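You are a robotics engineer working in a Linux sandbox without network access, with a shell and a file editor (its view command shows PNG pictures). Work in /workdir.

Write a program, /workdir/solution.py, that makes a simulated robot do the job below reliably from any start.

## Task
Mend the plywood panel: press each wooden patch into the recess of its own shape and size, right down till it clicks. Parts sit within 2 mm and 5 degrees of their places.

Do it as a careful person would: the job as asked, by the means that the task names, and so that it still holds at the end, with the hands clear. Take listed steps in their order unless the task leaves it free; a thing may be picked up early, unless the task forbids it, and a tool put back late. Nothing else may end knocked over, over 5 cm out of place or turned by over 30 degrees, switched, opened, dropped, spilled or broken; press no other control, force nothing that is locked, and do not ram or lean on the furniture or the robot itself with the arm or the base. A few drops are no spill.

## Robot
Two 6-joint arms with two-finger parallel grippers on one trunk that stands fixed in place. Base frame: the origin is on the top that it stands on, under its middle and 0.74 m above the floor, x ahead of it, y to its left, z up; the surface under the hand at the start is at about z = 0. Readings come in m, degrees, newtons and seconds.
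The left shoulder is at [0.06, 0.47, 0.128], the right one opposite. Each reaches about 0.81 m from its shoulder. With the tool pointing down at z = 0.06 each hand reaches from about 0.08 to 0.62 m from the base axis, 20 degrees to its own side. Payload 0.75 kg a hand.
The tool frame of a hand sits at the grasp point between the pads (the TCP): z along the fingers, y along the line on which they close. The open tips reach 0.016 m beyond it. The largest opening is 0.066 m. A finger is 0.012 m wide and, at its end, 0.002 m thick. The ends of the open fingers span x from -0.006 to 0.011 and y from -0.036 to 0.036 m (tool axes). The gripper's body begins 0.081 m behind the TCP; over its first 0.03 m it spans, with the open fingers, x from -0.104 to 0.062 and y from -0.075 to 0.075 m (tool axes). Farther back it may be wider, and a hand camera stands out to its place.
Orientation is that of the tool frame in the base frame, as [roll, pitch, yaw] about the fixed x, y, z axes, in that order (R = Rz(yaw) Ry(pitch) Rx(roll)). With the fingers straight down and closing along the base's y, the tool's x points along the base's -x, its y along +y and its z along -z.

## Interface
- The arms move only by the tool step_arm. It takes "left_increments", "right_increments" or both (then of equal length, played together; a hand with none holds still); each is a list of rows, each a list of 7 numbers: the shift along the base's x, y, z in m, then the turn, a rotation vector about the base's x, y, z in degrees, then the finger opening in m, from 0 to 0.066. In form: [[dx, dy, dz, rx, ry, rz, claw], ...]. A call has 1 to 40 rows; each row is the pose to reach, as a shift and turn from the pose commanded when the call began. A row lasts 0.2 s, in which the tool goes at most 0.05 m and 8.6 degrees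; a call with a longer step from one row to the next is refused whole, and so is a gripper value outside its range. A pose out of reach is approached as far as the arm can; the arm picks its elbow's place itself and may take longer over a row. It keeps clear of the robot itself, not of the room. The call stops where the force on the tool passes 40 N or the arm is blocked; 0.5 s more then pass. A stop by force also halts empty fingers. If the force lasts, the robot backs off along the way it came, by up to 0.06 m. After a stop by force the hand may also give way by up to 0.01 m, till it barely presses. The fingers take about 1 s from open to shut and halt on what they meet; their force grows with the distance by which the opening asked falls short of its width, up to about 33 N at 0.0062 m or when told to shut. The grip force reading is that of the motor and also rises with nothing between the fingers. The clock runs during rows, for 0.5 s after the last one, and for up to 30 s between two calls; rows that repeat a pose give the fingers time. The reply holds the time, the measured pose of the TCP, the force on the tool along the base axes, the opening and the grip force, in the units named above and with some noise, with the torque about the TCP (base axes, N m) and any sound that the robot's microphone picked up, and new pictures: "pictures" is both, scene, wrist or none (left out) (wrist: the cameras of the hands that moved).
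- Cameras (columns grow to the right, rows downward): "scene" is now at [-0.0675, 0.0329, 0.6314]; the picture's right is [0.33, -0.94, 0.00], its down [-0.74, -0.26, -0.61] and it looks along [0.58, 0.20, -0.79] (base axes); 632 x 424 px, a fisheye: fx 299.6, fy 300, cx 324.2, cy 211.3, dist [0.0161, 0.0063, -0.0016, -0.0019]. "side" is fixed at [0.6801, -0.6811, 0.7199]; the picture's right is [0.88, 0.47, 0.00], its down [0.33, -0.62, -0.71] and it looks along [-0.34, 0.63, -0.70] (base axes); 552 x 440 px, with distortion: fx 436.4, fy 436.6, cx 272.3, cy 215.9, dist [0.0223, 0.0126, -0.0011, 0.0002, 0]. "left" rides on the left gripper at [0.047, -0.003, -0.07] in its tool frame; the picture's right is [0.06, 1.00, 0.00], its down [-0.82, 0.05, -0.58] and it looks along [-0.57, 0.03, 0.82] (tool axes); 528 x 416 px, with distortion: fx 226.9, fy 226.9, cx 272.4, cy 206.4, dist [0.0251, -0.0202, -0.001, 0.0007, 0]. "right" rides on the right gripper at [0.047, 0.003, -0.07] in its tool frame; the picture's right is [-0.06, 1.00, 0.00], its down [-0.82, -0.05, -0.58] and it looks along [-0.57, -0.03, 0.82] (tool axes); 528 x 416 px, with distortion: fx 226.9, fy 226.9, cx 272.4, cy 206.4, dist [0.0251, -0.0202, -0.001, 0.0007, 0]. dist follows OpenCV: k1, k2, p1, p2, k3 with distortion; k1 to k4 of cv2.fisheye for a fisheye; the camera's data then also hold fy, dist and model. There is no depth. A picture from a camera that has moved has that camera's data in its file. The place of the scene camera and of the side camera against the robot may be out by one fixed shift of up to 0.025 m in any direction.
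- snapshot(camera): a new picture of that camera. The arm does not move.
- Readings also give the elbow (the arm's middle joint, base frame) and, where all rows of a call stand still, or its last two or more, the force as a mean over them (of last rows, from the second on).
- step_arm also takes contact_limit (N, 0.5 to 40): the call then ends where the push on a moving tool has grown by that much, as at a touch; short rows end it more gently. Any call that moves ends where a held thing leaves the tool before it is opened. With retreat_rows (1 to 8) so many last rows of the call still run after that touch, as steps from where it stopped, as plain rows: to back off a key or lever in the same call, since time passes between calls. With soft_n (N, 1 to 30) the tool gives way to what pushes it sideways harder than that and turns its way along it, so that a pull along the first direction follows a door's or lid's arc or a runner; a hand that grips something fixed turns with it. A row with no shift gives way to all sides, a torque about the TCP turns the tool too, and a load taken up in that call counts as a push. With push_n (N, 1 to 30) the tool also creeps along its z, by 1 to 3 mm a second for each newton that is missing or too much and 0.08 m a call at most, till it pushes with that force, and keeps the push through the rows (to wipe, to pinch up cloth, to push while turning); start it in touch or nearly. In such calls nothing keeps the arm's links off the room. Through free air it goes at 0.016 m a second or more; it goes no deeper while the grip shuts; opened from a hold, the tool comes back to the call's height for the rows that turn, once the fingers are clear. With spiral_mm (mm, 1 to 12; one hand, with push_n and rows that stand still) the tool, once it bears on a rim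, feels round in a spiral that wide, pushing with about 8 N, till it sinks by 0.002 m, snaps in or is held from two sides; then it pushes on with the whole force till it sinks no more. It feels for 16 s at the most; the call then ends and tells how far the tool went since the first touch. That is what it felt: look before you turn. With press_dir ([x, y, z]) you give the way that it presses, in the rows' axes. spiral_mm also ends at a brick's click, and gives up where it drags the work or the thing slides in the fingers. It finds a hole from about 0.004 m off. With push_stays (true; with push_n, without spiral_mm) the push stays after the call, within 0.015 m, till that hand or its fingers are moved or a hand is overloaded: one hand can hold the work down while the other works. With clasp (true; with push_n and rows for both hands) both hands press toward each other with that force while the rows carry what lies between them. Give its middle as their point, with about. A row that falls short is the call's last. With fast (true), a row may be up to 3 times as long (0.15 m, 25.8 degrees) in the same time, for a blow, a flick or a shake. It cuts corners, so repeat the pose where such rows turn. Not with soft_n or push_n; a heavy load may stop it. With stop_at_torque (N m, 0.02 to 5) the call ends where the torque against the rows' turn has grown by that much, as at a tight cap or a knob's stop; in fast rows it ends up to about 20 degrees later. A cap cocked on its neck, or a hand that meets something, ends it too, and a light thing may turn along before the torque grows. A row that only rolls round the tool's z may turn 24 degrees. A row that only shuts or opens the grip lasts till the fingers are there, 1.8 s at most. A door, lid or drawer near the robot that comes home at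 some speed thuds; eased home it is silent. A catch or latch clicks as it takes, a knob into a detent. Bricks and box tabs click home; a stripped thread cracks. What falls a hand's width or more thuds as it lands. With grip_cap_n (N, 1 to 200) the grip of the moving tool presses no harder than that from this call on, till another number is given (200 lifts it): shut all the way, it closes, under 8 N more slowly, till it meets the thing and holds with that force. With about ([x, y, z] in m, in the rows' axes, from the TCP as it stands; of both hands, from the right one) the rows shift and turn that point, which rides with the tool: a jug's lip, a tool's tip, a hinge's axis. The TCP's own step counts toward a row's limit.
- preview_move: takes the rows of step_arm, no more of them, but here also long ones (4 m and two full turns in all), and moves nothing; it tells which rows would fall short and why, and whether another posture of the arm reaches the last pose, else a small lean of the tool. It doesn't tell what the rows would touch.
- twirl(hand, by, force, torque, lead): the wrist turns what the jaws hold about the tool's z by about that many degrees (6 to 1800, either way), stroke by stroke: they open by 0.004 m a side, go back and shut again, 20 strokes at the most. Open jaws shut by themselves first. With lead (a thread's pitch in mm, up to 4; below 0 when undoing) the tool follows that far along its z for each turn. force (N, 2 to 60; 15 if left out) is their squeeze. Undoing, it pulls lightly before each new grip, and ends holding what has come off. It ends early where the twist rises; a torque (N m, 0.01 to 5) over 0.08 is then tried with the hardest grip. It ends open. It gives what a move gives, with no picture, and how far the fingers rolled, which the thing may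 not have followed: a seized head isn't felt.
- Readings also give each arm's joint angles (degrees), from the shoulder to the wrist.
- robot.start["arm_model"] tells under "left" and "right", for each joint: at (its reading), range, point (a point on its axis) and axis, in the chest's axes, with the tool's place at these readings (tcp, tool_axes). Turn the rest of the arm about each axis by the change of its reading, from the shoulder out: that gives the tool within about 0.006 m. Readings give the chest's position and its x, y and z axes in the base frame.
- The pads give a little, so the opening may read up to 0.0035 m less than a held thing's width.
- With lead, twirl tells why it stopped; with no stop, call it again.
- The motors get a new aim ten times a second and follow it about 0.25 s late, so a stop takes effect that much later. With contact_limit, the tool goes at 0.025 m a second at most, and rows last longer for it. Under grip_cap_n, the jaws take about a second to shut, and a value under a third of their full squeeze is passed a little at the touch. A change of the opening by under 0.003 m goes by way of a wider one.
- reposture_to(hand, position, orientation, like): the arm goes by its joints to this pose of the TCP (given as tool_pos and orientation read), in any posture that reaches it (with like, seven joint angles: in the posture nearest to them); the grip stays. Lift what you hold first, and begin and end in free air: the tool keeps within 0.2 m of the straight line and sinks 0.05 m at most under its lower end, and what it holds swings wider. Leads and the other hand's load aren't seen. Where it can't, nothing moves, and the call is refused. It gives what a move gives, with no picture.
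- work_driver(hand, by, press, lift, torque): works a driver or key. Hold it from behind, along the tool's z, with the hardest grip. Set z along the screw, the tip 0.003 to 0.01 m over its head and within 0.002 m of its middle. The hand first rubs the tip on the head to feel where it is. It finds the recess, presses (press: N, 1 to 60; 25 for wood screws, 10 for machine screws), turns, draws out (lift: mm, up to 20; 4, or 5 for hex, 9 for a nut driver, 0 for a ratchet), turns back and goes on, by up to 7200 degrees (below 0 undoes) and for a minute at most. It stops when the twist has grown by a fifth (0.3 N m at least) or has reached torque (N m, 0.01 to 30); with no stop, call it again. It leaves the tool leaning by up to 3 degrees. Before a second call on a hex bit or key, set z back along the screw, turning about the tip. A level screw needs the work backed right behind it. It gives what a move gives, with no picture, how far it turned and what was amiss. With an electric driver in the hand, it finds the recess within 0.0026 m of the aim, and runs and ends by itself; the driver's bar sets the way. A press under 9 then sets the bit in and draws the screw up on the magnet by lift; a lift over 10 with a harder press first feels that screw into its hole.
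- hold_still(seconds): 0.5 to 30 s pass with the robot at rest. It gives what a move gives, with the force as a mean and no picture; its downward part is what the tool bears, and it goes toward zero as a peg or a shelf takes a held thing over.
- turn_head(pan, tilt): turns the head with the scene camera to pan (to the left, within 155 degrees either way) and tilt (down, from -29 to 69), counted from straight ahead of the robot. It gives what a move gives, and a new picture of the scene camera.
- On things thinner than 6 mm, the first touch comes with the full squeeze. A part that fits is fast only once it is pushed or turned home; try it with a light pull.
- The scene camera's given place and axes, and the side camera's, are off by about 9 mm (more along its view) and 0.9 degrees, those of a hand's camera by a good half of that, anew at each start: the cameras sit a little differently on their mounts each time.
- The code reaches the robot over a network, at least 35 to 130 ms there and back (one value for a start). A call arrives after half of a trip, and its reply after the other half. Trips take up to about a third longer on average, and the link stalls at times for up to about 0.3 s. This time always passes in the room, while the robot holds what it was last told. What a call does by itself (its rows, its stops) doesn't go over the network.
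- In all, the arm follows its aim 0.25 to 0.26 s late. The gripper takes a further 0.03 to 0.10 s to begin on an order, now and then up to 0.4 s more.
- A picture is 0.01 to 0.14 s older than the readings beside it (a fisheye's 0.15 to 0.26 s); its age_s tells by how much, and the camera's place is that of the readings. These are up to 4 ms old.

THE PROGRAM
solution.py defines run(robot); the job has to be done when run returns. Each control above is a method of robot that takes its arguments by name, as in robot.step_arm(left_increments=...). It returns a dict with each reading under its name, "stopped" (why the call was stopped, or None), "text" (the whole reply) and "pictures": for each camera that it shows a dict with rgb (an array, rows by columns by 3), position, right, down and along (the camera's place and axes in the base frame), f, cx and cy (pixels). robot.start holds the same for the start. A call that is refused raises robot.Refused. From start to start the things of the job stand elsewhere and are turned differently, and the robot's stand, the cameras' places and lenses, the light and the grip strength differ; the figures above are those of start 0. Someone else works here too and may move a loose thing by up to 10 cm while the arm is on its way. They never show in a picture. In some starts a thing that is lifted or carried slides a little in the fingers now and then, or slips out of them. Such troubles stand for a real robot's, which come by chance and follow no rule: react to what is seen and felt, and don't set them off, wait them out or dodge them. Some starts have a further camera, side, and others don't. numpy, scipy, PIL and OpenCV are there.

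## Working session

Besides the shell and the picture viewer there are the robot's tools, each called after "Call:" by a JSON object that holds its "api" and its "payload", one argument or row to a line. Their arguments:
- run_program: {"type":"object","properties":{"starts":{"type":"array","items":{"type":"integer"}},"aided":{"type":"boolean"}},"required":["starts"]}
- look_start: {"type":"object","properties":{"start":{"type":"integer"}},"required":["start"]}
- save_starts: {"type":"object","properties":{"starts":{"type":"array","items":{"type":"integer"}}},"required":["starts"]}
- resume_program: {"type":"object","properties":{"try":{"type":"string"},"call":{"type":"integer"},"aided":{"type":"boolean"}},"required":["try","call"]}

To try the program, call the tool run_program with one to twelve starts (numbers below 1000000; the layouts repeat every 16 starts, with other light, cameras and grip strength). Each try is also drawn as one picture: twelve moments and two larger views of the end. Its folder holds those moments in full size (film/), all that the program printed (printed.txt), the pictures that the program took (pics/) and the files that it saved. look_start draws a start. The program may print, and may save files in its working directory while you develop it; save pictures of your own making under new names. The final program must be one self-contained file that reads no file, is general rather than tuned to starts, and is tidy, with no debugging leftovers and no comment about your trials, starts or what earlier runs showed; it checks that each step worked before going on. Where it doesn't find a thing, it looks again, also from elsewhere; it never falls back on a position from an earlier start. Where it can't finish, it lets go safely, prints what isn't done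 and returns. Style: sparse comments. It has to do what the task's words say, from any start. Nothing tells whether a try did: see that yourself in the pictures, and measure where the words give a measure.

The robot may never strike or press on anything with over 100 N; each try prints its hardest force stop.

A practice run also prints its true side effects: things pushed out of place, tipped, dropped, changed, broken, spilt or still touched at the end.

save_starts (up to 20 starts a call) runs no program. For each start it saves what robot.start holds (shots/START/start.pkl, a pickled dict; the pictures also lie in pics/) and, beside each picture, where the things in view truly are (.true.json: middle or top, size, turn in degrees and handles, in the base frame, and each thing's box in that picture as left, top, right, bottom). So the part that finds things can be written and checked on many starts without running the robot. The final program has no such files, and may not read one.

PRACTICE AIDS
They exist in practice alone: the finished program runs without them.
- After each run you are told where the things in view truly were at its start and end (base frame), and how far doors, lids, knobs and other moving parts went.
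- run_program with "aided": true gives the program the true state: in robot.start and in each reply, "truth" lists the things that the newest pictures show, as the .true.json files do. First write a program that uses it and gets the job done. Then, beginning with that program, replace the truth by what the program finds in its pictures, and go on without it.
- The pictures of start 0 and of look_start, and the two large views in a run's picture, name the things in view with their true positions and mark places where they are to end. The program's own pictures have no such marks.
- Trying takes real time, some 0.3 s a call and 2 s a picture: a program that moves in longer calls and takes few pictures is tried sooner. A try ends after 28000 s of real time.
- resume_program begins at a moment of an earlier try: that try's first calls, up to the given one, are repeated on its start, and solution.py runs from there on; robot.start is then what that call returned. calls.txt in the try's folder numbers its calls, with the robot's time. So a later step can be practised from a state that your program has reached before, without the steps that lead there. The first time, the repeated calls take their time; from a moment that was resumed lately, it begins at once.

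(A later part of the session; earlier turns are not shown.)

```bash
cd /workdir/dev && cat src/c_panel.py src/d_patch.py
```

```text
# ---------------------------------------------------------------- the panel

class Panel:
    """The panel's place, its recesses, and camera poses measured against them."""

    def __init__(self, pose):
        self.pose = pose
        self.recesses = {}
        self.filled = set()

    @classmethod
    def find(cls, view):
        """Map the panel from a picture that shows all of it; None if that fails."""
        grid = grid_round(TABLE_MIDDLE, TABLE_EXTENT)

        def from_above():
            return sample(view.rgb, view.project(at_height(grid, PANEL_TOP)))

        light = from_above() @ [0.7, 0.6, -0.3]
        boxes = []
        for level in np.linspace(np.median(light), np.percentile(light, 96), 7)[2:-1]:
            for line in outlines(light > level, grid):
                centre, sides, angle = cv2.minAreaRect(np.float32(line))
                yaw = angle * DEG + (np.pi / 2 if sides[0] < sides[1] else 0)
                boxes.append((abs(np.sort(sides)[::-1] - PANEL_SIZE).max(), centre, yaw))
        if not boxes or min(boxes)[0] > 0.05:
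            return None
        _, centre, yaw = min(boxes)
        panel = cls(flat(*centre, PANEL_TOP, yaw))
        panel.align(view, (8, 5, 3, 2), 0.015, 0.4 * DEG)

        green = from_above()[..., 1]
        on_board = local(panel.pose, at_height(grid, 0.0))[..., :2]
        inside = (abs(on_board) < np.array(PANEL_SIZE) / 2 - 0.007).all(-1)
        face = cv2.morphologyEx(cv2.medianBlur(green, 5), cv2.MORPH_CLOSE, disc(16))
        shade = green / (face + 1)
        level = 0.45 * np.percentile(shade[inside], 4) + 0.55 * np.median(shade[inside])
        blobs = [blob_moments(line) for line in outlines(inside & (shade < level), grid)]
        if len(blobs) < len(SHAPES):
            return None
        cost = np.array([[np.sum(np.log(blob[2] / shape.moments()) ** 2) for blob in blobs]
                         for shape in SHAPES])
        for row, column in zip(*linear_sum_assignment(cost)):
            if cost[row, column] > 0.1:
                return None
            centre, yaw, _ = blobs[column]
            panel.recesses[SHAPES[row]] = flat(*centre, PANEL_TOP, yaw)
        panel.refine([view], 0.1 * DEG)
        return panel

    def model(self, changes=None):
        """Points on the borders of the bright face, with normals that point off it."""
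        points, normals = BOARD.rim(240)
        parts = [(carry(self.pose, points), normals @ self.pose[:3, :3].T)]
        for index, (shape, pose) in enumerate(self.recesses.items()):
            if shape not in self.filled:
                pose = pose if changes is None else pose @ changes[index]
                points, normals = shape.rim(48)
                parts.append((carry(pose, points + RIM_GAP * normals), -normals @ pose[:3, :3].T))
        return [np.vstack(column) for column in zip(*parts)]

    @staticmethod
    def edges(view, points, normals, span):
        pixels, across = view.crossings(points, normals)
        steps = np.arange(-span - 3.5, span + 3.6, 0.5)
        lines = pixels[:, None] + across[:, None] * steps[:, None]
        red, green, blue = cv2.split(sample(view.rgb, lines, cv2.INTER_CUBIC))
        wood = ((red > green) & (green > blue) | (red > 240)) & (green > 0.4 * np.percentile(green, 95))
        allowed = wood[:, :-12] & (green[:, 12:] < 0.88 * green[:, :-12])
        allowed &= sample(view.hidden, lines, cv2.INTER_NEAREST)[:, 6:-6] == 0
        place, height = peaks(steps[6:-6], green[:, 5:-7] - green[:, 7:-5], allowed)
        return height > 4, pixels + across * place[:, None], across

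    def align(self, view, spans, shift, twist, start=(0, 0, 0)):
        """Correct the view's pose; gives the points that agree, their share, the information."""
        points, normals = self.model()
        guess, change = view.pose, np.r_[0, 0, 0, start, 0]
        for span in spans:
            view.pose = nudged(guess, change)
            edges = self.edges(view, points, normals, span)

            def errors(values):
                return misfit(view, points, edges, nudged(guess, values)) + GLARE + values[6]

            change, information = robust_fit(errors, change, [shift] * 3 + [twist] * 3 + [0.1], span / 5)
        view.pose = nudged(guess, change)
        agreeing = int(np.sum(abs(errors(change)) < 0.8))
        return agreeing, agreeing / max(view.shows(points).sum(), 1), information[:6, :6]

    def locate(self, view):
        """Like align, for a camera whose pose is only roughly known."""
        guess, tries = view.pose, []
        for lean in sorted(product((0, -4, 4, -8, 8), repeat=2), key=np.linalg.norm):
            view.pose = guess
            result = self.align(view, (24, 18, 12, 6, 3, 2), 0.02, 4 * DEG, np.r_[lean, 0] * DEG)
            tries.append((result, view.pose))
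            if result[0] > 150 and result[1] > 0.75:
                break
        result, view.pose = max(tries, key=lambda entry: entry[0][0] * entry[0][1])
        return result

    def refine(self, views, twist=DEG):
        """Adjust the recesses and the poses of these views to one another."""
        count = 3 * len(self.recesses)
        spread = [0.002, 0.002, 2 * DEG] * len(self.recesses)
        spread += ([0.004] * 3 + [twist] * 3 + [0.1]) * len(views)

        def split(values):
            changes = [flat(x, y, 0, yaw) for x, y, yaw in values[:count].reshape(-1, 3)]
            return changes, values[count:].reshape(-1, 7)

        for span in (3, 2):
            found = [self.edges(view, *self.model(), span) for view in views]

            def errors(values):
                changes, moves = split(values)
                points = self.model(changes)[0]
                return np.concatenate([
                    misfit(view, points, edges, nudged(view.pose, move)) + GLARE + move[6]
                    for view, edges, move in zip(views, found, moves)])

            changes, moves = split(robust_fit(errors, np.zeros(len(spread)), spread, span / 6)[0])
            for shape, change in zip(self.recesses, changes):
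                self.recesses[shape] = self.recesses[shape] @ change
            for view, move in zip(views, moves):
                view.pose = nudged(view.pose, move)

    def seat(self, shape):
        """The pose of a patch's middle when it is home."""
        return raised(self.recesses[shape], THICKNESS / 2 - RECESS_DEPTH)

    def features(self, spot):
        """The corners of each recess or seated patch near a spot."""
        for shape, recess in self.recesses.items():
            if np.linalg.norm(recess[:2, 3] - spot) < 0.13:
                corners = shape.body(self.seat(shape))
                if shape not in self.filled:
                    corners[:, 2] = np.minimum(corners[:, 2], PANEL_TOP)
                yield corners

    def admits(self, corners):
        """Whether a body with these corners stays out of the table and the panel."""
        sunk = corners[(self.distance(corners[:, :2]) < -0.003) & (corners[:, 2] < PANEL_TOP - 0.003)]
        if not len(sunk):
            return corners[:, 2].min() > -0.004
        return sunk[:, 2].min() > PANEL_TOP - 2 * RECESS_DEPTH and any(
            shape.gap(recess, sunk) < 0 for shape, recess in self.recesses.items() if shape not in self.filled)

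    def ground(self, spots):
        return np.where(self.distance(spots) < 0, PANEL_TOP, 0.0)

    def distance(self, spots):
        """How far these places lie outside the panel's outline; negative inside."""
        excess = abs(local(self.pose, at_height(spots, 0.0))[..., :2]) - np.array(PANEL_SIZE) / 2
        return np.linalg.norm(np.maximum(excess, 0), axis=-1) + np.minimum(excess.max(-1), 0)


# ---------------------------------------------------------------- the patches

@dataclass
class Sighting:
    """Where a patch's middle was seen, and the share of its outline that bears this out."""
    shape: Shape
    pose: np.ndarray
    support: float

    @property
    def spot(self):
        return self.pose[:2, 3]


SURE = 0.68

# How freely a fit may shift and turn a patch, in the patch's own axes.
LYING = (0.004, 0.004, 0.0007, 0.3 * DEG, 0.3 * DEG, 10 * DEG)
TILTED = (0.005, 0.005, 0.005, 10 * DEG, 10 * DEG, 10 * DEG)
HELD = (0.003, 0.0005, 0.0002, 0.2 * DEG, 0.3 * DEG, 6 * DEG)
SUNK = (0.003, 0.0005, 0.003, 0.2 * DEG, 0.3 * DEG, 6 * DEG)
TIPPED = (0.004, 0.0005, 0.003, 0.5 * DEG, 8 * DEG, 6 * DEG)


def silhouette(view, shape, pose):
    """The outline the camera sees, in the patch's axes: the lower edge where a side shows."""
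    points, normals = shape.rim(64)
    upper, lower = points + UP * (THICKNESS - CHAMFER) / 2, points - UP * (THICKNESS / 2 - CHAMFER)
    pixels, across = view.crossings(carry(pose, upper), normals @ pose[:3, :3].T, pose[:3, 2])
    side = np.sum((view.project(carry(pose, lower)) - pixels) * across, 1, keepdims=True)
    return np.where(side > 3, lower, upper) - 0.15 * CHAMFER * normals, normals


def patch_edges(view, shape, pose, points, normals, span):
    """Where the colour leaves the shades of the patch's own face, on lines across its outline."""
    face = carry(pose, 0.5 * shape.rim(64)[0] + UP * THICKNESS / 2)
    shown = view.shows(face)
    colour = np.median(sample(view.rgb, view.project(face[shown] if shown.any() else face)[None])[0], 0)
    pixels, across = view.crossings(carry(pose, points), normals @ pose[:3, :3].T, pose[:3, 2])
    steps = np.arange(-span - 4.5, span + 4.6, 0.5)
    lines = pixels[:, None] + across[:, None] * steps[:, None]
    rgb = sample(view.soft, lines, cv2.INTER_CUBIC) / (np.linalg.norm(colour) + 1)
    shade = np.clip(rgb @ unit(colour), 0.35, 1.25)
    foreign = np.linalg.norm(rgb - shade[..., None] * unit(colour), axis=2)
    contrast = np.linalg.norm(rgb[:, 10:-6] - rgb[:, 6:-10], axis=2)
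    strength = np.where(points[:, 2:] > 0, contrast, foreign[:, 11:-5] - foreign[:, 5:-11])
    warmth = sample(view.warmth, lines)
    cooler = (warmth[:, :-16] - warmth[:, 16:]).min(2) > 0.1
    place, height = peaks(steps[8:-8], strength, cooler | (foreign[:, :-16] < 0.8 * foreign[:, 16:]))
    return (height > 0.03) & view.shows(carry(pose, points)), pixels + across * place[:, None], across


def trace(views, shape, pose, freedom, slack=0.003):
    """Fit a patch to the pictures, from a pose that may be out by slack."""
    change = np.zeros(6)
    scale = views[0].focal[0] / np.linalg.norm(pose[:3, 3] - views[0].pose[:3, 3])
    for span in np.geomspace(max(slack * scale, 2.5), 2, 4).round():
        now = pose @ frame(change[:3], change[3:])
        outlines = [(view, *silhouette(view, shape, now)) for view in views]
        found = [(view, points, patch_edges(view, shape, now, points, normals, span))
                 for view, points, normals in outlines]

        def errors(values):
            moved = pose @ frame(values[:3], values[3:])
            return np.concatenate([misfit(view, carry(moved, points), edges) for view, points, edges in found])

        change = robust_fit(errors, change, freedom, span / 2, 2)[0]
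    agreement = np.sum(np.exp(-0.5 * (errors(change) / (0.4 + 0.0003 * scale)) ** 2))
    expected = sum(np.where(view.shows(carry(now, points)), 1, 0.4).sum() for view, points, _ in found)
    return Sighting(shape, pose @ frame(change[:3], change[3:]), agreement / expected)


def best_trace(views, shape, poses, freedom, slack=0.003):
    return max((trace(views, shape, pose, freedom, slack) for pose in poses), key=lambda fit: fit.support)


@lru_cache(maxsize=None)
def stencils(shape):
    """For a range of turns: the patch's footprint, with a negative border round it."""
    half, made = int(shape.length / 2 / CELL) + 6, []
    for yaw in [0] if shape.kind == "round" else np.arange(0, 180, 10) * DEG:
        corners = carry(flat(0, 0, 0, yaw), at_height(shape.corners(), 0.0))[:, :2] / CELL
        fine = np.zeros((8 * half + 4,) * 2, np.float32)
        cv2.fillPoly(fine, [np.int32(np.round(4 * (corners + half) + 1.5))], 1)
        inside = cv2.resize(fine, None, fx=0.25, fy=0.25, interpolation=cv2.INTER_AREA)
        border = cv2.dilate(inside, disc(2)) - inside
        made.append((yaw, 0.65 * inside / inside.sum() - 0.35 * border / border.sum()))
    return made


class WoodMap:
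    """A view seen from above: from -1 to 1, how much warmer than its ground each place looks."""

    def __init__(self, view, panel, middle=TABLE_MIDDLE, extent=TABLE_EXTENT):
        self.grid = grid_round(middle, extent)
        self.ground = panel.ground(self.grid)
        pixels = [view.project(np.dstack([self.grid, self.ground + z])) for z in (CHAMFER, THICKNESS)]
        warmth = np.minimum(*[sample(view.warmth, p) + 20 * sample(view.hidden, p, cv2.INTER_NEAREST)[..., None]
                              for p in pixels]).clip(max=9)
        excess = warmth - cv2.morphologyEx(cv2.blur(warmth, (3, 3)), cv2.MORPH_OPEN, np.ones((27, 27), np.uint8))
        excess = np.where(self.ground > 0, excess[..., 1] / 0.14, excess[..., 0] / 0.25)
        self.wood = np.float32(np.clip(2 * excess - 2, -1, 1) * (warmth[..., 0] < 9))
        for shape, recess in panel.recesses.items():
            corners = carry(recess, at_height(shape.corners(), 0.0))[:, :2]
            cv2.fillPoly(self.wood, [np.int32(np.round((corners - self.grid[0, 0]) / CELL))], 0)
        self.mask = cv2.morphologyEx(np.uint8(self.wood > 0), cv2.MORPH_OPEN, disc(2))

    def matches(self, shape, least):
        """Flat poses in which the shape covers wood and is bordered by none."""
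        yaws, kernels = zip(*stencils(shape))
        for left, top, width, height, _ in cv2.connectedComponentsWithStats(self.mask)[2][1:]:
            window = np.s_[max(top - 12, 0):top + height + 12, max(left - 12, 0):left + width + 12]
            match = np.array([cv2.filter2D(self.wood[window], -1, kernel, borderType=cv2.BORDER_REPLICATE)
                              for kernel in kernels])
            for _ in range(3):
                if match.max() < least:
                    break
                best, row, column = np.unravel_index(match.argmax(), match.shape)
                spot = self.grid[window][row, column]
                match[:, np.linalg.norm(self.grid[window] - spot, axis=2) < shape.length / 2] = 0
                yield flat(*spot, self.ground[window][row, column] + THICKNESS / 2, yaws[best])


def find_patches(view, panel, shapes, *region):
    """Sightings of patches that lie flat, the best first; no two overlap."""
    wood = WoodMap(view, panel, *region)
    fits = [trace([view], shape, pose, LYING) for shape in shapes for pose in wood.matches(shape, 0.45)]
    taken, found = [(shape, panel.seat(shape)) for shape in panel.filled], []
    for fit in sorted(fits, key=lambda fit: -fit.support - fit.shape.length):
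        apart = all(shape.gap(pose, fit.spot[None]) > fit.shape.width / 5 for shape, pose in taken)
        if apart and panel.admits(fit.shape.body(fit.pose)):
            taken.append((fit.shape, fit.pose))
            found.append(fit)
    return found


def find_tilted(views, panel, shape, spot):
    """The best sighting near a spot of a patch that may lean, stand on edge or lie in any recess."""
    def ranked(poses, freedom, slack):
        fits = [trace(views, shape, pose, freedom, slack) for pose in poses]
        for fit in fits:
            fit.support *= 1 if panel.admits(shape.body(fit.pose)) else 0.6
        return sorted(fits, key=lambda fit: -fit.support)

    maps = [WoodMap(view, panel, spot, 0.1) for view in views]
    blobs = [blob_moments(line)[:2] for line in outlines(np.min([wood.mask for wood in maps], 0), maps[0].grid)]
    places = [(place, yaw + turned) for place, yaw in blobs[:3] + [(spot, 0)] for turned in np.arange(6) * 30 * DEG]
    starts = [flat(*place, panel.ground(place) + shape.width / 2, yaw) @ frame(vector=(np.pi / 2, 0, 0))
              for place, yaw in places]
    places = places[-6:] + [(pose[:2, 3], yaw_of(pose)) for wood in maps for pose in wood.matches(shape, 0.3)]
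    starts += [flat(*place, z, yaw) for place, yaw in places for z in (0.012, 0.021, 0.03)]
    for other, recess in panel.recesses.items():
        if other not in panel.filled and np.linalg.norm(recess[:2, 3] - spot) < 0.06:
            starts += [panel.seat(other) @ frame((along * other.length, 0, 0)) for along in (0, -0.3, -0.15, 0.15, 0.3)]
    tilts = [frame(vector=(roll, pitch, 0)) for roll in (0, -0.3, 0.3, -0.6, 0.6) for pitch in (0, -0.3, 0.3)]
    best = ranked([fit.pose @ tilt for fit in ranked(starts, TILTED, 0.007)[:6] for tilt in tilts], TILTED, 0.005)[0]
    best = ranked([best.pose], TILTED, 0.003)[0]
    level = [flat(*best.spot, z + THICKNESS / 2, yaw_of(best.pose)) for z in (0, PANEL_TOP - RECESS_DEPTH, PANEL_TOP)]
    lying = ranked(level, LYING, 0.003)[0]
    return lying if lying.support > best.support - 0.08 else best


def find_changes(before, after, panel):
    """Places where a piece of wood may have turned up between two views of a camera at rest."""
    wood = WoodMap(after, panel)
    pixels = after.project(np.dstack([wood.grid, wood.ground + THICKNESS / 2]))
    change = sample(np.log(after.soft + 10) - np.log(before.soft + 10), pixels)
    changed = np.linalg.norm(change - np.median(change, (0, 1)), axis=2) > 0.2
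    warm = cv2.dilate(wood.mask, disc(2)) + wood.ground > 0
    shown = sample(after.hidden, pixels, cv2.INTER_NEAREST) == 0
    return [blob_moments(line)[0] for line in outlines(changed & warm & shown, wood.grid)]
```

```bash
cd /workdir/dev && cat src/e_arm.py src/f_plan.py
```

```text
# ---------------------------------------------------------------- the arms

class Setback(Exception):
    """A step did not work."""


def hand_pose(position, yaw, lean=0.0):
    """Fingertip pose whose camera looks toward yaw; the tips lean that way by lean."""
    return flat(*position, yaw) @ frame(vector=(0, np.pi - lean, 0))


def backed(tip, distance):
    return tip @ frame(-UP * distance)


class Arm:
    """One arm. Poses are those of the middle of its fingertips, in the panel's world."""

    JOINTS = [0, 1, 3, 4, 5, 6]
    PLAY = np.array([0.15, 0.05, 0.4, 0.15, 0.22, 0.2]) * DEG
    SHOULDER_DRAG = 5.0 * DEG  # per metre of reach, when lifting
    # Calibration: joint zeros, then shift and turn of the camera's mount and of the arm's foot.
    SPREAD = np.r_[[3 * DEG] * 6, [0.006] * 3, [0.6 * DEG] * 3,
                   0.03, 0.03, 0.001, 0.2 * DEG, 0.2 * DEG, DEG]
    FINGER = np.array([[7, 0, 0], [-6, 0, 0], [7, 3, 0], [20, 3, -60], [20, 50, -60],
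                       [-11, 0, -90], [-11, 100, -80]]) / 1000

    def __init__(self, robot, side):
        self.robot, self.side, start = robot, side, robot.start
        model = start["arm_model"][side]
        chest = frame(start["chest position"], turn_vector(np.array(start["chest axes"]).T))
        self.zero = np.radians(model["at"])[self.JOINTS]
        self.limits = np.radians(model["range"])[self.JOINTS]
        self.axes = unit(np.array(model["axis"])[self.JOINTS]) @ chest[:3, :3].T
        self.pivots = carry(chest, np.array(model["point"])[self.JOINTS])
        self.tool = chest @ frame(model["tcp"], turn_vector(np.array(model["tool_axes"]).T))
        self.wrist = local(self.tool, self.pivots[4])
        self.span = np.linalg.norm(self.pivots[[1, 4]] - self.pivots[2], axis=1).sum()
        self.calibration = np.zeros(len(self.SPREAD))
        self.sightings = []
        self.claw = WIDE_OPEN
        self.clicked = False
        self.read(start)
        self.goal, self.lead = self.angles, np.mean(self.play(self.angles), 0)
        picture = start["pictures"].get(side) or robot.snapshot(camera=side)["pictures"][side]
        self.given_mount = np.linalg.inv(self.tip()) @ View(picture).pose

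    def chain(self, angles):
        """The uncalibrated tool pose at these joint angles, and its Jacobian."""
        pose, axes, pivots = np.eye(4), [], []
        for axis, pivot, angle in zip(self.axes, self.pivots, angles - self.zero):
            axes.append(pose[:3, :3] @ axis)
            pivots.append(carry(pose, pivot))
            link = frame(vector=axis * angle)
            link[:3, 3] = pivot - link[:3, :3] @ pivot
            pose = pose @ link
        pose = pose @ self.tool
        return pose, np.c_[np.cross(axes, pose[:3, 3] - pivots), axes].T

    def invert(self, pose, angles):
        for _ in range(20):
            reached, jacobian = self.chain(angles)
            miss = difference(pose, reached)
            if abs(miss).max() < 1e-5:
                return angles
            step = np.linalg.solve(jacobian.T @ jacobian + 1e-7 * np.eye(6), jacobian.T @ miss)
            angles = angles + step / max(1, abs(step).max() / 0.5)
        return None

    def foot(self, calibration=None):
        calibration = self.calibration if calibration is None else calibration
        return nudged(frame(self.pivots[0]), calibration[12:]) @ frame(-self.pivots[0])

    def mount(self, calibration=None):
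        calibration = self.calibration if calibration is None else calibration
        return nudged(self.given_mount, calibration[6:12])

    def tip(self, angles=None, calibration=None):
        calibration = self.calibration if calibration is None else calibration
        tool = self.chain((self.angles if angles is None else angles) + calibration[:6])[0]
        return self.foot(calibration) @ tool @ frame(UP * TIP_REACH)

    @property
    def shoulder(self):
        return carry(self.foot(), self.pivots[1])[:2]

    @property
    def holding(self):
        return self.claw == 0 and self.opening > 0.008

    def reach(self, spots):
        return np.linalg.norm(spots - self.shoulder, axis=-1)

    def solve(self, tip, seed=None):
        """Joint readings that put the fingertips at this pose; None if there are none."""
        pose = np.linalg.inv(self.foot()) @ tip @ frame(-UP * TIP_REACH)
        wrist = carry(pose, self.wrist)
        if np.linalg.norm(wrist - self.pivots[1]) > self.span:
            return None
        if seed is None:
            swing = wrapped(bearing(wrist - self.pivots[0]) - bearing(self.pivots[4] - self.pivots[0]))
            seed = np.r_[self.zero[0] + swing * self.axes[0, 2], np.radians([20, 80, 0, 80, 0])]
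            seed[5] = yaw_of(np.linalg.inv(self.chain(seed)[0]) @ pose) * (self.axes[5] @ self.tool[:3, 2])
        angles = self.invert(pose, seed)
        return None if angles is None else angles - self.calibration[:6]

    def posture(self, tip, bend=28 * DEG, spare=0.0):
        """Like solve, but only where the elbow stays bent and no joint comes near its limit."""
        angles = self.solve(tip)
        if angles is None:
            return None
        room = np.minimum(angles - self.limits[:, 0], self.limits[:, 1] - angles) - np.radians([5, 3, 5, 5, 5, 10])
        return angles if min(room.min(), angles[2] - bend, angles[4] - 12 * DEG) > spare else None

    def pointing_at(self, point):
        """An easy fingertip pose at this point: upright nearby, and leaning to reach far."""
        lean = np.clip(4.5 * (self.reach(point[:2]) - 0.55), 0, 0.8)
        return hand_pose(point + UP * 0.0065 * np.sin(lean), bearing(point[:2] - self.shoulder), lean)

    def hovers_over(self, tip):
        miss = difference(backed(tip, HOVER), self.tip())
        return np.linalg.norm(miss[:3]) < 0.02 and np.linalg.norm(miss[3:]) < 0.4

    def can_come_down_to(self, tip):
        if self.hovers_over(tip):
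            return self.posture(tip, spare=-2 * DEG) is not None
        return self.posture(tip) is not None and self.posture(backed(tip, HOVER)) is not None

    def learn(self, angles, camera, information):
        """Add a measured camera pose and fit the calibration anew."""
        scatter = 4 * np.linalg.inv(information + 100 * np.eye(6))
        scatter += np.diag([0.0003] * 3 + [0.07 * DEG] * 3) ** 2
        self.sightings.append((angles, camera, np.linalg.cholesky(np.linalg.inv(scatter)).T))

        def errors(values):
            mount = self.mount(values)
            return np.concatenate([weight @ difference(self.tip(joints, values) @ mount, seen)
                                   for joints, seen, weight in self.sightings])

        for scale in (30, 1.5):
            self.calibration = robust_fit(errors, self.calibration, self.SPREAD * scale / 1.5, scale, 2)[0]

    def read(self, reply):
        self.reply = reply
        angles = np.radians(reply[self.side + "_joint angles"])[self.JOINTS]
        attitude = Rotation.from_euler("xyz", reply[self.side + "_orientation"], degrees=True)
        finer = self.invert(frame(reply[self.side + "_tool_pos"], attitude.as_rotvec()), angles)
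        self.angles = angles if finer is None else (angles + finer) / 2
        self.opening, self.push = reply[self.side + "_opening"], reply[self.side + "_force"][2]
        self.clicked |= any(sound in str(reply.get("heard")) for sound in ("snap", "click"))

    def look(self):
        self.step([[0] * 6 + [self.claw]], pictures="wrist")
        view = View(self.reply["pictures"][self.side])
        view.pose = self.tip() @ self.mount()
        finger = self.FINGER + [0, self.opening / 2, 0]
        return view.without([carry(self.tip(), finger * [1, side, 1]) for side in (1, -1)])

    def step(self, rows, **options):
        """Send rows, with halfway rows put in where one would be too long."""
        sent, last = [], np.r_[np.zeros(6), self.claw]
        for row in np.array(rows, float):
            stride = np.linalg.norm((row - last)[:6].reshape(2, 3), axis=1) / [0.049, 8.5]
            sent += np.linspace(last, row, int(stride.max()) + 2)[1:].tolist()
            last = row
        self.read(self.robot.step_arm(**{self.side + "_increments": sent[:40]}, **options))

    def play(self, angles):
        """How far each joint's aim must lead it to drive it backward and forward."""
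        lever = np.linalg.norm((carry(self.chain(angles)[0], self.wrist) - self.pivots[1])[:2])
        backward = -self.PLAY.copy()
        backward[1] = -self.SHOULDER_DRAG * lever
        return backward, self.PLAY

    def aims(self, path):
        """What the motors must aim at for the joints to pass through these angles."""
        lead, aims = self.lead, []
        for last, angles in zip([self.goal] + path, path):
            backward, forward = self.play(angles)
            lead = np.where(abs(angles - last) > 0.04 * DEG, np.where(angles > last, forward, backward), lead)
            aims.append(angles + lead)
        return aims

    def rows(self, aims):
        origin = self.chain(self.goal + self.lead)[0]
        shifts = [difference(self.chain(aim)[0], origin) for aim in aims]
        return [np.r_[shift[:3], shift[3:] / DEG, self.claw].tolist() for shift in shifts]

    def follow(self, path, pressing=False):
        """Run through joint angles. When pressing, the goal stays beyond what stops the hand."""
        for first in range(0, len(path), 26):
            part = path[first:first + 26]
            aims = self.aims(part + part[-1:])
            self.step(self.rows(aims))
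            if self.reply["stopped"]:
                self.goal, self.lead = self.angles, np.zeros(6)
                raise Setback(self.reply["stopped"])
            self.goal = part[-1] if pressing else self.angles
            self.lead = np.clip(aims[-1] - self.goal, *self.play(self.goal))

    def relax(self):
        """Stop pressing, and stay in place."""
        aim = self.angles + np.mean(self.play(self.angles), 0)
        self.step(self.rows([aim]))
        self.goal, self.lead = self.angles, aim - self.angles

    def route(self, start, goal, pace):
        """Joint angles row by row from start to goal, with the tips' height changing evenly."""
        low, high = self.tip(start)[2, 3], self.tip(goal)[2, 3]
        shares, points, poses = np.linspace(0, 1, 2 + int(abs(goal - start).max() / 0.1)), [], []
        for share in shares:
            angles = start + share * (goal - start)
            pose = self.tip(angles)
            pose[2, 3] = low + share * (high - low)
            level = self.solve(pose, angles)
            points.append(angles if level is None else level)
            poses.append(self.tip(points[-1]))
        steps = np.array([difference(b, a) for a, b in zip(poses, poses[1:])]).reshape(-1, 2, 3)
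        rows = np.r_[0, np.cumsum((np.linalg.norm(steps, axis=2) / [pace, 6 * DEG]).max(1) + 1e-9)]
        times = np.linspace(0, rows[-1], int(rows[-1]) + 2)[1:]
        return list(np.array([np.interp(times, rows, joint) for joint in np.transpose(points)]).T)

    def path(self, tips, pace):
        path = [self.goal]
        for tip in tips:
            angles = self.solve(tip)
            if angles is None:
                raise Setback("a pose is out of reach")
            path += self.route(path[-1], angles, pace)
        return path[1:]

    def go(self, *tips, pace=0.025, pressing=False):
        self.follow(self.path(tips, pace), pressing)

    def withdraw(self, distance):
        """Back out along the fingers and up to carrying height, keeping within reach."""
        tips = [backed(self.tip(), 0.015), backed(self.tip(), distance)]
        tips[1][2, 3] = max(tips[1][2, 3], CARRY_HEIGHT)
        for tip, _ in product(tips, range(12)):
            if self.reach(tip[:2, 3]) > 0.45 and self.posture(tip, 20 * DEG) is None:
                tip[:2, 3] += 0.004 * unit(self.shoulder - tip[:2, 3])
        self.go(*tips, pace=0.012)

    def clears_robot(self, tip):
        """Whether the hand can come in to this pose without meeting its own foot or the trunk."""
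        if self.reach(tip[:2, 3]) > 0.25 and np.linalg.norm(tip[:2, 3] - self.foot()[:2, 3]) > 0.2:
            return True
        path = self.path([backed(tip, 0.07)], 0.05)[::-3][::-1] + [self.solve(backed(tip, d)) for d in (0.03, 0)]
        preview = self.robot.preview_move(**{self.side + "_increments": self.rows(self.aims(path))})
        return self.side + " hand would fall short" not in preview

    def settle(self, tip, across, height):
        """Work the tips onto a nearby pose, using the wrist for the last millimetres."""
        for leeway in np.linspace(1, 1.8, 9):
            now = self.tip()
            miss = difference(tip, now)
            sideways = np.linalg.norm(miss[:2])
            if (np.r_[sideways, abs(miss[2:])] < leeway * np.r_[across, height, 0.025, 0.025, 20 * across]).all():
                return True
            if sideways > 0.003 or abs(miss[2]) > 0.005 or abs(miss[3:5]).max() > 1.5 * DEG:
                joints, goals = list(range(6)), list(range(6))
            elif abs(miss[2]) > leeway * height:
                joints, goals = [1, 3, 4, 5], [0, 1, 2, 5]
            else:
                joints, goals = [3, 4, 5], [0, 1, 5]
            slope = np.array([difference(self.tip(self.angles + 1e-4 * one), now) for one in np.eye(6)]).T * 1e4
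            change = np.zeros(6)
            change[joints] = np.linalg.solve(slope[np.ix_(goals, joints)], miss[goals])
            self.follow(self.route(self.angles, self.angles + change, 0.01))
        return False

    def grip(self, opening, force=200):
        self.claw = opening
        self.step([[0] * 6 + [opening]], grip_cap_n=force)


# ---------------------------------------------------------------- choosing poses

LEANS = np.radians([0, 10, -10, 20, -20, 30, -30, 38, -36, 46])
FINGER_END = np.array([[x, y * (0.003 + 0.4 * z), -z] for z in (0, 0.007, 0.015, 0.025, 0.04)
                       for x in (-0.0065, 0, 0.007 + 0.2 * z) for y in (0, 1)])
GRIPPER_BODY = np.array([[x, y * half, -0.097] for x, half in ((0.062, 0.075), (-0.104, 0.03)) for y in (-1, 0, 1)])


def hand_points(tip, opening):
    fingers = [(FINGER_END + [0, opening / 2, 0]) * [1, side, 1] for side in (1, -1)]
    return carry(tip, np.vstack(fingers + [GRIPPER_BODY]))


def grasp_pose(yaw, lean, lift=0.0):
    """Fingertips round a patch's middle, in its axes; a steep hand leaves the part that sinks in free."""
    height = (RECESS_DEPTH + 0.002 if abs(lean) < 25 * DEG else 0.004) + 0.0065 * abs(np.sin(lean)) + lift
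    ahead = (THICKNESS - height) / 2 * np.tan(lean) + PAD_OFFSET * np.cos(lean)
    return hand_pose([*(ahead * heading(yaw)), height - THICKNESS / 2], yaw, lean)


def levelled(shape, pose):
    """An upright frame in a tilted patch, whose y axis is the best line to pinch it along."""
    by_face = shape.kind == "round" or tilt_of(pose) > ON_EDGE
    return flat(*pose[:3, 3], bearing(pose[:3, 2]) + np.pi / 2 * (tilt_of(pose) > ON_EDGE) if by_face else yaw_of(pose))


def toppled(shape, pose):
    """Where a patch on edge comes to lie, seen from itself, if it is let go halfway over."""
    halfway = frame((0, 0, 0.35 * shape.width + 0.002), (np.pi / 4, 0, 0))
    return levelled(shape, pose) @ np.linalg.inv(halfway)


class Bench:
    """What lies where, and the hand poses that suit it. A grip is a patch's pose in the hand."""

    def __init__(self, panel, arms):
        self.panel, self.arms = panel, arms
        self.loose = {}
        self.shunned = []

    def owner(self, shape):
        return min(self.arms, key=lambda arm: arm.reach(self.panel.seat(shape)[:2, 3]))

    def lies_home(self, shape):
        miss = self.loose[shape][:3, 3] - self.panel.seat(shape)[:3, 3]
        return np.linalg.norm(miss) < 0.004

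    def patches(self):
        return [(shape, self.panel.seat(shape)) for shape in self.panel.filled] + list(self.loose.items())

    def clearance(self, points):
        """How far these points stay from the sides of the panel and the patches."""
        gaps = [shape.gap(pose, points[points[:, 2] < shape.body(pose)[:, 2].max() + 0.003])
                for shape, pose in self.patches() if np.linalg.norm(points[0] - pose[:3, 3]) < 0.2]
        gaps.append(BOARD.gap(self.panel.pose, points[points[:, 2] < PANEL_TOP + 0.002]) / 3)  # room for its cleats
        return min(gaps)

    def seating(self, arm, shape, grip, bend=30 * DEG):
        """The pose in which this arm best lays the held patch into its recess, or None."""
        if arm is not self.owner(shape):
            bend += 12 * DEG
        options = []
        for angle in np.arange(0, 360, 20 if shape.kind == "round" else 180):
            seat = self.panel.seat(shape) @ flat(0, 0, 0, angle * DEG)
            angles = arm.posture(raised(seat @ np.linalg.inv(grip), 0.02), bend)
            if angles is not None:
                options.append((abs(angles[5]) + 3 * abs(angles[3]), seat))
        return min(options, key=lambda option: option[0])[1] if options else None

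    def hands(self, shape):
        """The arms, in the order in which they should try for a loose patch."""
        spot, owner = self.loose[shape][:2, 3], self.owner(shape)
        return sorted(self.arms, key=lambda arm: (max(arm.reach(spot), 0.56), arm is not owner))

    def grasps(self, arm, shape):
        """Fingertip poses for a loose patch, with their costs: square and upright is best."""
        patch = self.loose[shape]
        outward, reach = bearing(patch[:2, 3] - arm.shoulder), arm.reach(patch[:2, 3])
        bases = [(patch, 0)] if tilt_of(patch) < ON_EDGE else []
        if tilt_of(patch) > 3 * DEG:
            bases.append((levelled(shape, patch), 4))
        for (base, penalty), lean in product(bases, LEANS):
            grip = np.linalg.inv(grasp_pose(0, lean))
            direct = abs(lean) < 25 * DEG and self.seating(arm, shape, grip, 42 * DEG) is not None
            for yaw, lift in product(np.arange(0, 360, 10) * DEG, (0, 0.0025)):
                skew = 0 if shape.kind == "round" and base is patch else abs(wrapped(yaw, np.pi))
                swivel = wrapped(yaw_of(base) + yaw - outward)
                cramped = 0.135 + 0.045 * (abs(np.sin(swivel)) + np.sin(lean) * np.cos(swivel)) - reach
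                cost = (abs(lean) + 1.5 * skew + 0.05 * abs(swivel)) / (10 * DEG) + 400 * (max(cramped, 0) + 2 * lift)
                if skew > DEG or not direct:
                    cost += 3 if arm is self.owner(shape) else 1.5
                yield cost + penalty, base @ grasp_pose(yaw, lean, lift)

    def grasp(self, shape):
        """The arm, fingertip pose and opening with which to take a loose patch."""
        openings = np.arange(WIDE_OPEN, shape.girth() + 0.004, -0.004)[::-1]
        for arm in self.hands(shape):
            for _, tip in sorted(self.grasps(arm, shape), key=lambda option: option[0]):
                if not arm.can_come_down_to(tip):
                    continue
                hands = [hand_points(tip, opening) for opening in openings]
                room = [min(self.clearance(points), 0.008) * (points[:, 2].min() > 0.002) for points in hands]
                if max(room) > 0.002 and arm.clears_robot(tip):
                    return arm, tip, openings[np.argmax(room)]
        del self.loose[shape]
        raise Setback("no hand can get at it")

    def resting(self, arm, shape, grip, clutter):
        """A free place on the table for the held patch, as handy as can be for its owner."""
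        owner, here = self.owner(shape), arm.tip()[:2, 3]
        spots = np.array(list(product(np.arange(0.07, 0.62, 0.015), np.arange(-0.5, 0.5, 0.02))))
        spots = spots[(self.panel.distance(spots) > shape.width / 2 + 0.027) & (arm.reach(spots) > 0.22)]
        taken = np.vstack([clutter, *self.shunned, *(other.body(pose)[:, :2] for other, pose in self.loose.items())])
        spots = spots[cKDTree(taken).query(spots)[0] > shape.length / 2 + 0.025]
        trunk = np.linalg.norm(spots - arm.foot()[:2, 3], axis=1)
        costs = (np.maximum(abs(owner.reach(spots) - 0.37) - 0.13, 0) + np.maximum(arm.reach(spots) - 0.52, 0)
                 + 2 * np.maximum(0.135 - trunk, 0) + 0.3 * np.maximum(0.07 - self.panel.distance(spots), 0)
                 + 0.05 * np.linalg.norm(spots - here, axis=1))
        for spot in spots[np.argsort(costs)]:
            for angle in np.radians([0, 180, 20, 160, -20, 200]):
                pose = flat(*spot, THICKNESS / 2, bearing(spot - arm.shoulder) + angle)
                tip = pose @ np.linalg.inv(grip)
                if (arm.posture(tip, 36 * DEG) is not None and arm.posture(backed(tip, HOVER)) is not None
                        and self.clearance(shape.body(raised(pose, 0.003))) > 0.0085
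                        and self.clearance(hand_points(raised(tip, 0.005), arm.opening + 0.012)) > 0.003
                        and arm.clears_robot(tip)):
                    return pose
        raise Setback("there is no free place for it")
```

```bash
cd /workdir/dev && cat src/g_job.py
```

```text
# ---------------------------------------------------------------- doing the job

# Reach, swing, height, yaw and lean of the hand for calibrating; no yaw means facing the panel.
SIGHTING_POSES = ((0.3, 0, 0.16, None, 0), (0.5, 35, 0.12, None, 0), (0.52, 10, 0.07, -90, 0), (0.5, 0, 0.1, 0, 15),
                  (0.45, -20, 0.07, 10, 0), (0.5, 0, 0.12, 90, -10), (0.2, 0, 0.15, None, 10))
TURNS_PER_PATCH = 12
PRESS_FORCE = 22
RIM_FORCE = 12


class Job:
    def __init__(self, robot):
        self.robot = robot
        self.arms = [Arm(robot, side) for side in ("left", "right")]
        self.panel = self.bench = self.first_view = None
        self.held = self.grip = None
        self.mirages = []

    def park(self, arms):
        for arm in arms:
            rest = hand_pose([*(arm.shoulder + [0.24, 0]), 0.22], 0)
            if np.linalg.norm(difference(rest, arm.tip())) > 0.1:
                arm.go(rest)

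    def take_turn(self, arm):
        self.park([other for other in self.arms if other is not arm])
        self.arm = arm

    def map_panel(self):
        self.park(self.arms)
        for pan, tilt in ((0, 55), (-15, 48), (15, 62), (0, 42)):
            self.panel = Panel.find(View(self.robot.turn_head(pan=pan, tilt=tilt)["pictures"]["scene"]))
            if self.panel:
                break
        else:
            raise Setback("the panel was not found")
        self.panel.refine([view for arm in self.arms for view in self.calibrate(arm)])
        self.bench = Bench(self.panel, self.arms)

    def calibrate(self, arm):
        """Let an arm's camera sight the panel from several postures; gives the views."""
        self.take_turn(arm)
        middle, views = self.panel.pose[:2, 3], []
        toward = bearing(middle - arm.shoulder)
        sense = -np.sign(toward) * DEG
        for reach, swing, height, yaw, lean in SIGHTING_POSES:
            spot = arm.shoulder + reach * heading(toward + sense * swing)
            yaw = bearing(middle - spot) if yaw is None else toward + sense * yaw
            arm.go(hand_pose([*spot, height], yaw, lean * DEG))
            view = arm.look()
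            agreeing, share, information = self.panel.locate(view)
            if agreeing > 80 and share > 0.6:
                arm.learn(arm.angles, view.pose, information)
                views.append(view)
        if len(views) < 4:
            raise Setback(f"the {arm.side} hand's camera does not make out the panel")
        return views

    def note(self, view, wanted=None, least=SURE, *region):
        """Enter the loose patches that a view shows; for the wanted one, less support will do."""
        shapes = [shape for shape in SHAPES if shape not in self.panel.filled]
        found = {}
        for seen in find_patches(view, self.panel, shapes, *region):
            doubted = any(shape == seen.shape and np.linalg.norm(seen.spot - spot) < 0.015
                          for shape, spot in self.mirages)
            if seen.support > (least if seen.shape == wanted and not doubted else SURE + 0.05 * doubted):
                found.setdefault(seen.shape, seen.pose)
        self.bench.loose.update(found)
        return wanted in found

    def overview(self):
        view = View(self.robot.snapshot(camera="scene")["pictures"]["scene"])
        self.panel.align(view, (12, 8, 5, 3, 2), 0.015, 0.4 * DEG)
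        return view

    def search(self, shape):
        """Look for a patch from the head, then wherever something has changed, then all over."""
        self.park(self.arms)
        view = self.overview()
        if self.note(view, shape):
            return
        view = view.without(other.body(pose) for other, pose in self.bench.patches())
        for spot in find_changes(self.first_view, view, self.panel)[:4]:
            self.take_turn(min(self.arms, key=lambda arm: arm.reach(spot)))
            tip = self.arm.pointing_at(np.r_[spot, self.panel.ground(spot) + THICKNESS / 2])
            if self.arm.can_come_down_to(tip) and self.arm.clears_robot(tip):
                if self.inspect(shape, frame(tip[:3, 3]), tip):
                    return
        if self.note(view, shape, 0.4):
            return
        for arm, swing in product(self.arms, np.radians([-20, 0, 20, 40, 60, 80])):
            self.take_turn(arm)
            sense = -np.sign(arm.shoulder[1])
            arm.claw = WIDE_OPEN
            arm.go(hand_pose([*(arm.shoulder + 0.34 * heading(sense * swing)), 0.19], sense * (swing + np.pi / 2)))
            if self.note(arm.look(), shape, 0.5, arm.tip()[:2, 3], 0.25):
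                return
        self.mirages.clear()
        raise Setback("it is nowhere to be seen")

    def inspect(self, shape, known, tip):
        """Place a patch from close by; one that does not seem to lie flat is seen from two sides."""
        arm, stand = self.arm, backed(tip, HOVER)
        arm.claw = WIDE_OPEN
        arm.go(stand)
        view = arm.look()
        self.bench.loose.pop(shape, None)
        if self.note(view, shape, 0.64, known[:2, 3], 0.14):
            return True
        seen = trace([view], shape, known, LYING)
        if seen.support < 0.62:
            aside = stand[:2, 3] + 0.05 * heading(bearing(known[:2, 3] - arm.shoulder) + np.pi / 2) * [[1], [-1]]
            spot = min(aside, key=lambda spot: abs(abs(bearing(spot - arm.shoulder)) - 35 * DEG))
            arm.go(frame([*(spot - stand[:2, 3]), 0]) @ stand)
            seated = [other.body(self.panel.seat(other)) for other in self.panel.filled]
            seen = find_tilted([view.without(seated), arm.look().without(seated)], self.panel, shape, known[:2, 3])
            arm.go(stand)
        if seen.support < 0.5:
            self.mirages.append((shape, known[:2, 3]))
            return False
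        self.bench.loose[shape] = seen.pose
        return True

    def approach(self, shape):
        """Bring a hand over a patch; gives the fingertip pose in which to grasp it."""
        watcher = None
        for _ in range(5):
            if watcher is None:
                self.take_turn(self.bench.hands(shape)[0])
            arm, tip, opening = self.bench.grasp(shape)
            if arm is watcher and arm.hovers_over(tip):
                arm.claw = opening
                return tip
            self.take_turn(arm)
            if not self.inspect(shape, self.bench.loose[shape], tip):
                raise Setback("it is not where it was seen")
            watcher = arm
        raise Setback("it does not stay in one place")

    def pick(self, shape):
        tip = self.approach(shape)
        arm = self.arm
        arm.go(backed(tip, 0.02), pace=0.015)
        arm.settle(backed(tip, 0.018), 0.0025, 0.005)
        arm.settle(tip, 0.001, 0.0008)
        seen = trace([arm.look()], shape, self.bench.loose[shape], LYING, 0.005)
        if seen.support < 0.35 or np.linalg.norm(difference(tip, arm.tip())[:3]) > 0.007:
            raise Setback("the fingers are not round it")
        if self.bench.lies_home(shape) and self.resists_pull():
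            self.tick_off(shape)
            return
        arm.grip(0)
        if not arm.holding:
            raise Setback("the fingers shut on nothing")
        del self.bench.loose[shape]
        facing = bearing(np.cross(arm.tip()[:3, 1] @ seen.pose[:3, :3], UP))
        skew = 0 if shape.kind == "round" else wrapped(facing, np.pi)
        self.held, self.grip = shape, np.linalg.inv(arm.tip()) @ seen.pose @ flat(0, 0, 0, facing - skew)
        self.grip[1, 3] = 0
        if tilt_of(seen.pose) > ON_EDGE:
            self.grip = np.linalg.inv(arm.tip()) @ toppled(shape, seen.pose)
        arm.withdraw(0.03)
        self.check_grip(arm.look(), np.linspace(0, skew, 1 + int(abs(skew) / (5 * DEG))))

    def resists_pull(self):
        """Whether lightly shut fingers slide off the patch; if not, they end where they began."""
        arm, start = self.arm, self.arm.tip()
        arm.grip(0, force=4)
        with suppress(Setback):
            arm.go(raised(start, THICKNESS), pace=0.003)
        arm.grip(0, force=4)
        if not arm.holding:
            self.let_go()
            return True
        arm.go(raised(start, 0.001), pace=0.003)
        return False

    def tick_off(self, shape):
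        self.panel.filled.add(shape)
        self.bench.loose.pop(shape, None)

    def check_grip(self, view, twists=(0, -0.1, 0.1)):
        """Measure the grip anew; a patch counts as sunk or tipped only on clear evidence."""
        if not self.arm.holding:
            raise Setback("it slipped out of the fingers")
        if abs(self.grip[1, 2]) > 0.2:  # held askew, and only to be laid down
            return
        view = view.without(self.panel.features(self.arm.tip()[:2, 3]))
        poses = [self.arm.tip() @ self.grip @ flat(x, 0, 0, twist) for x in (0, -0.004, 0.004) for twist in twists]
        best = best_trace([view], self.held, poses, HELD)
        sunk = [best.pose @ frame((x, 0, z)) for x in (0, 0.003) for z in (0.003, -0.002, -0.006)]
        tipped = [pose @ frame(vector=(0, pitch, 0)) for pose in sunk for pitch in (-0.2, 0.2)]
        bar = best.support
        for starts, freedom, margin in ((sunk, SUNK, 0.1), (tipped, TIPPED, 0.16)):
            fit = best_trace([view], self.held, starts, freedom)
            if fit.support > bar + margin:
                best = fit
            bar = max(bar, fit.support)
        self.grip = np.linalg.inv(self.arm.tip()) @ best.pose

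    def grip_suits_recess(self):
        """Whether the patch is held squarely, with its underside clear of the fingertips."""
        fingers = local(self.grip, hand_points(np.eye(4), self.arm.opening))
        square = self.grip[1, 1] > np.cos(12 * DEG) and abs(self.arm.opening - self.held.girth()) < 0.003
        return square and -self.grip[2, 2] > np.cos(25 * DEG) and 0.004 < fingers[:, 2].min() + THICKNESS / 2 < 0.013

    def let_go(self):
        arm = self.arm
        arm.relax()
        arm.grip(min(arm.opening + 0.012, WIDE_OPEN))
        self.held = None
        arm.withdraw(0.05)

    def set_down(self):
        arm, shape = self.arm, self.held
        wood = WoodMap(self.overview(), self.panel)
        clutter = wood.grid[(wood.mask > 0) & (self.panel.distance(wood.grid) > 0.006)]
        pose = self.bench.resting(arm, shape, self.grip, clutter)
        arm.go(raised(pose @ np.linalg.inv(self.grip), CARRY_HEIGHT - THICKNESS / 2))
        self.check_grip(arm.look())
        tip = pose @ np.linalg.inv(self.grip)
        self.bench.shunned.append(pose[:2, 3])
        arm.go(raised(tip, 0.009), pace=0.012)
        arm.settle(raised(tip, 0.003), 0.003, 0.002)
        arm.go(raised(arm.tip(), tip[2, 3] - 0.002 - arm.tip()[2, 3]), pace=0.003, pressing=True)
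        self.bench.shunned.pop()
        self.bench.loose[shape] = pose
        self.let_go()

    def sight_recess(self, seat):
        """Look at the recess from beside it; gives the seat as this arm's readings will find it."""
        arm, aside = self.arm, self.held.width + 0.018
        stands = [raised(seat @ frame((0.012, side * aside, 0)), CARRY_HEIGHT - seat[2, 3]) for side in (1, -1)]
        stands = [stand @ np.linalg.inv(self.grip) for stand in stands + [raised(seat, CARRY_HEIGHT - seat[2, 3])]]
        nearer = min(stands[:2], key=lambda stand: arm.reach(stand[:2, 3]))
        arm.go(stands[2] if arm.posture(nearer) is None else nearer)
        view = arm.look()
        self.check_grip(view)
        seated = [shape.body(self.panel.seat(shape)) for shape in self.panel.filled]
        view = view.without(seated + [self.held.body(arm.tip() @ self.grip)])
        assumed = view.pose
        agreeing = self.panel.align(view, (7, 4, 2), 0.0015, 0.2 * DEG)[0]
        return assumed @ np.linalg.inv(view.pose) @ seat if agreeing > 25 else seat

    def press(self, tip):
        """Push down toward a pose, harder by steps, till it clicks; tells whether it went in."""
        arm, aim = self.arm, self.arm.tip()
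        aim[:3, 3] = tip[:3, 3]
        for beyond in (0.002, 0.006, 0.01, 0.015, 0.021, 0.028):
            arm.go(raised(aim, -beyond), pace=0.003, pressing=True)
            miss = difference(arm.tip(), tip)
            entered = miss[2] < RECESS_DEPTH / 2 and np.linalg.norm(miss[:2]) < 0.003
            on_panel = hand_points(arm.tip(), arm.opening)[:, 2].min() < PANEL_TOP - 0.001
            if arm.clicked or arm.push > (PRESS_FORCE if entered else RIM_FORCE):
                break
            if beyond > 0.008 and (on_panel or not entered):
                break
        return entered or arm.clicked

    def insert(self, seat):
        arm, shape = self.arm, self.held
        for offset in (0, 0, 0.001, -0.001):
            found = self.sight_recess(seat)
            if not self.grip_suits_recess():
                break
            tip = found @ frame((offset, 0, 0)) @ np.linalg.inv(self.grip)
            arm.go(raised(tip, RECESS_DEPTH + 0.022), pace=0.012)
            arm.settle(raised(tip, RECESS_DEPTH + 0.02), 0.003, 0.005)
            arm.settle(raised(tip, RECESS_DEPTH + 0.006), 0.0007, 0.0035)
            if self.press(tip):
                self.bench.loose[shape] = seat
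                self.let_go()
                self.press_home(shape, found)
                return
            arm.relax()
            arm.go(raised(arm.tip(), 0.02), pace=0.01)
        self.set_down()

    def press_home(self, shape, seat):
        """Press on a patch in its recess with the fingertips, till it has clicked."""
        arm, entered = self.arm, True
        for along in (0, 0.25, -0.25):
            if arm.clicked or not entered:
                break
            tip = arm.pointing_at(carry(seat, np.array([along * shape.length, 0, THICKNESS / 2])))
            arm.claw = 0.004
            arm.go(raised(tip, 0.03))
            arm.settle(raised(tip, 0.01), 0.0015, 0.004)
            entered = self.press(tip)
            arm.relax()
            arm.withdraw(0.04)
        if not arm.clicked:
            raise Setback("it did not click")

    def advance(self, shape):
        """Bring one patch into its recess, or else to a place from where that can be done."""
        if shape not in self.bench.loose:
            self.search(shape)
        self.pick(shape)
        if not self.held:
            return
        seat = self.bench.seating(self.arm, shape, self.grip) if self.grip_suits_recess() else None
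        if seat is None:
            self.set_down()
            return
        self.arm.clicked = False
        try:
            self.insert(seat)
        finally:
            if self.arm.clicked:
                self.tick_off(shape)

    def recover(self):
        """After a setback, end with an empty hand in free air."""
        arm = self.arm
        arm.relax()
        if self.held in self.panel.filled or not arm.holding:
            self.held = None
        if self.held:
            arm.withdraw(0.03)
            self.set_down()
        elif arm.tip()[2, 3] < CARRY_HEIGHT:
            self.let_go()

    def put_away(self):
        """As a last resort, lower the held patch where it is and let go."""
        arm = self.arm
        corners = self.held.body(arm.tip() @ self.grip)
        ground = PANEL_TOP + THICKNESS - RECESS_DEPTH if self.panel.distance(corners[:, :2]).min() < 0 else 0.003
        arm.go(raised(arm.tip(), ground - corners[:, 2].min()), pace=0.005)
        self.bench.loose[self.held] = arm.tip() @ self.grip
        self.let_go()

    def mend(self):
        turns, setbacks = dict.fromkeys(SHAPES, 0), dict.fromkeys(SHAPES, 0)

        def rank(shape):
            pose = self.bench.loose.get(shape)
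            way = 2 if pose is None else np.linalg.norm(difference(pose, self.arm.tip())[:2])
            return setbacks[shape] // 2, way

        self.park(self.arms)
        self.first_view = self.overview()
        self.note(self.first_view)
        while todo := [shape for shape in SHAPES if shape not in self.panel.filled and turns[shape] < TURNS_PER_PATCH]:
            shape = min(todo, key=rank)
            turns[shape] += 1
            try:
                self.advance(shape)
            except (Setback, self.robot.Refused) as setback:
                print(f"Setback with the {shape.name} patch: {setback}")
                setbacks[shape] += 1
                if not self.attempt(self.recover) and self.held:
                    self.attempt(self.put_away)

    def attempt(self, step, *arguments):
        for _ in range(3):
            try:
                step(*arguments)
                return True
            except (Setback, self.robot.Refused) as setback:
                print(f"Setback: {setback}")
        return False


def run(robot):
    job = Job(robot)
    if job.attempt(job.map_panel):
        job.mend()
    job.attempt(job.park, job.arms)
    missing = [shape.name for shape in SHAPES if not job.panel or shape not in job.panel.filled]
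    print("Not done: " + ", ".join(missing) if missing else "All patches have clicked into their recesses.")
```

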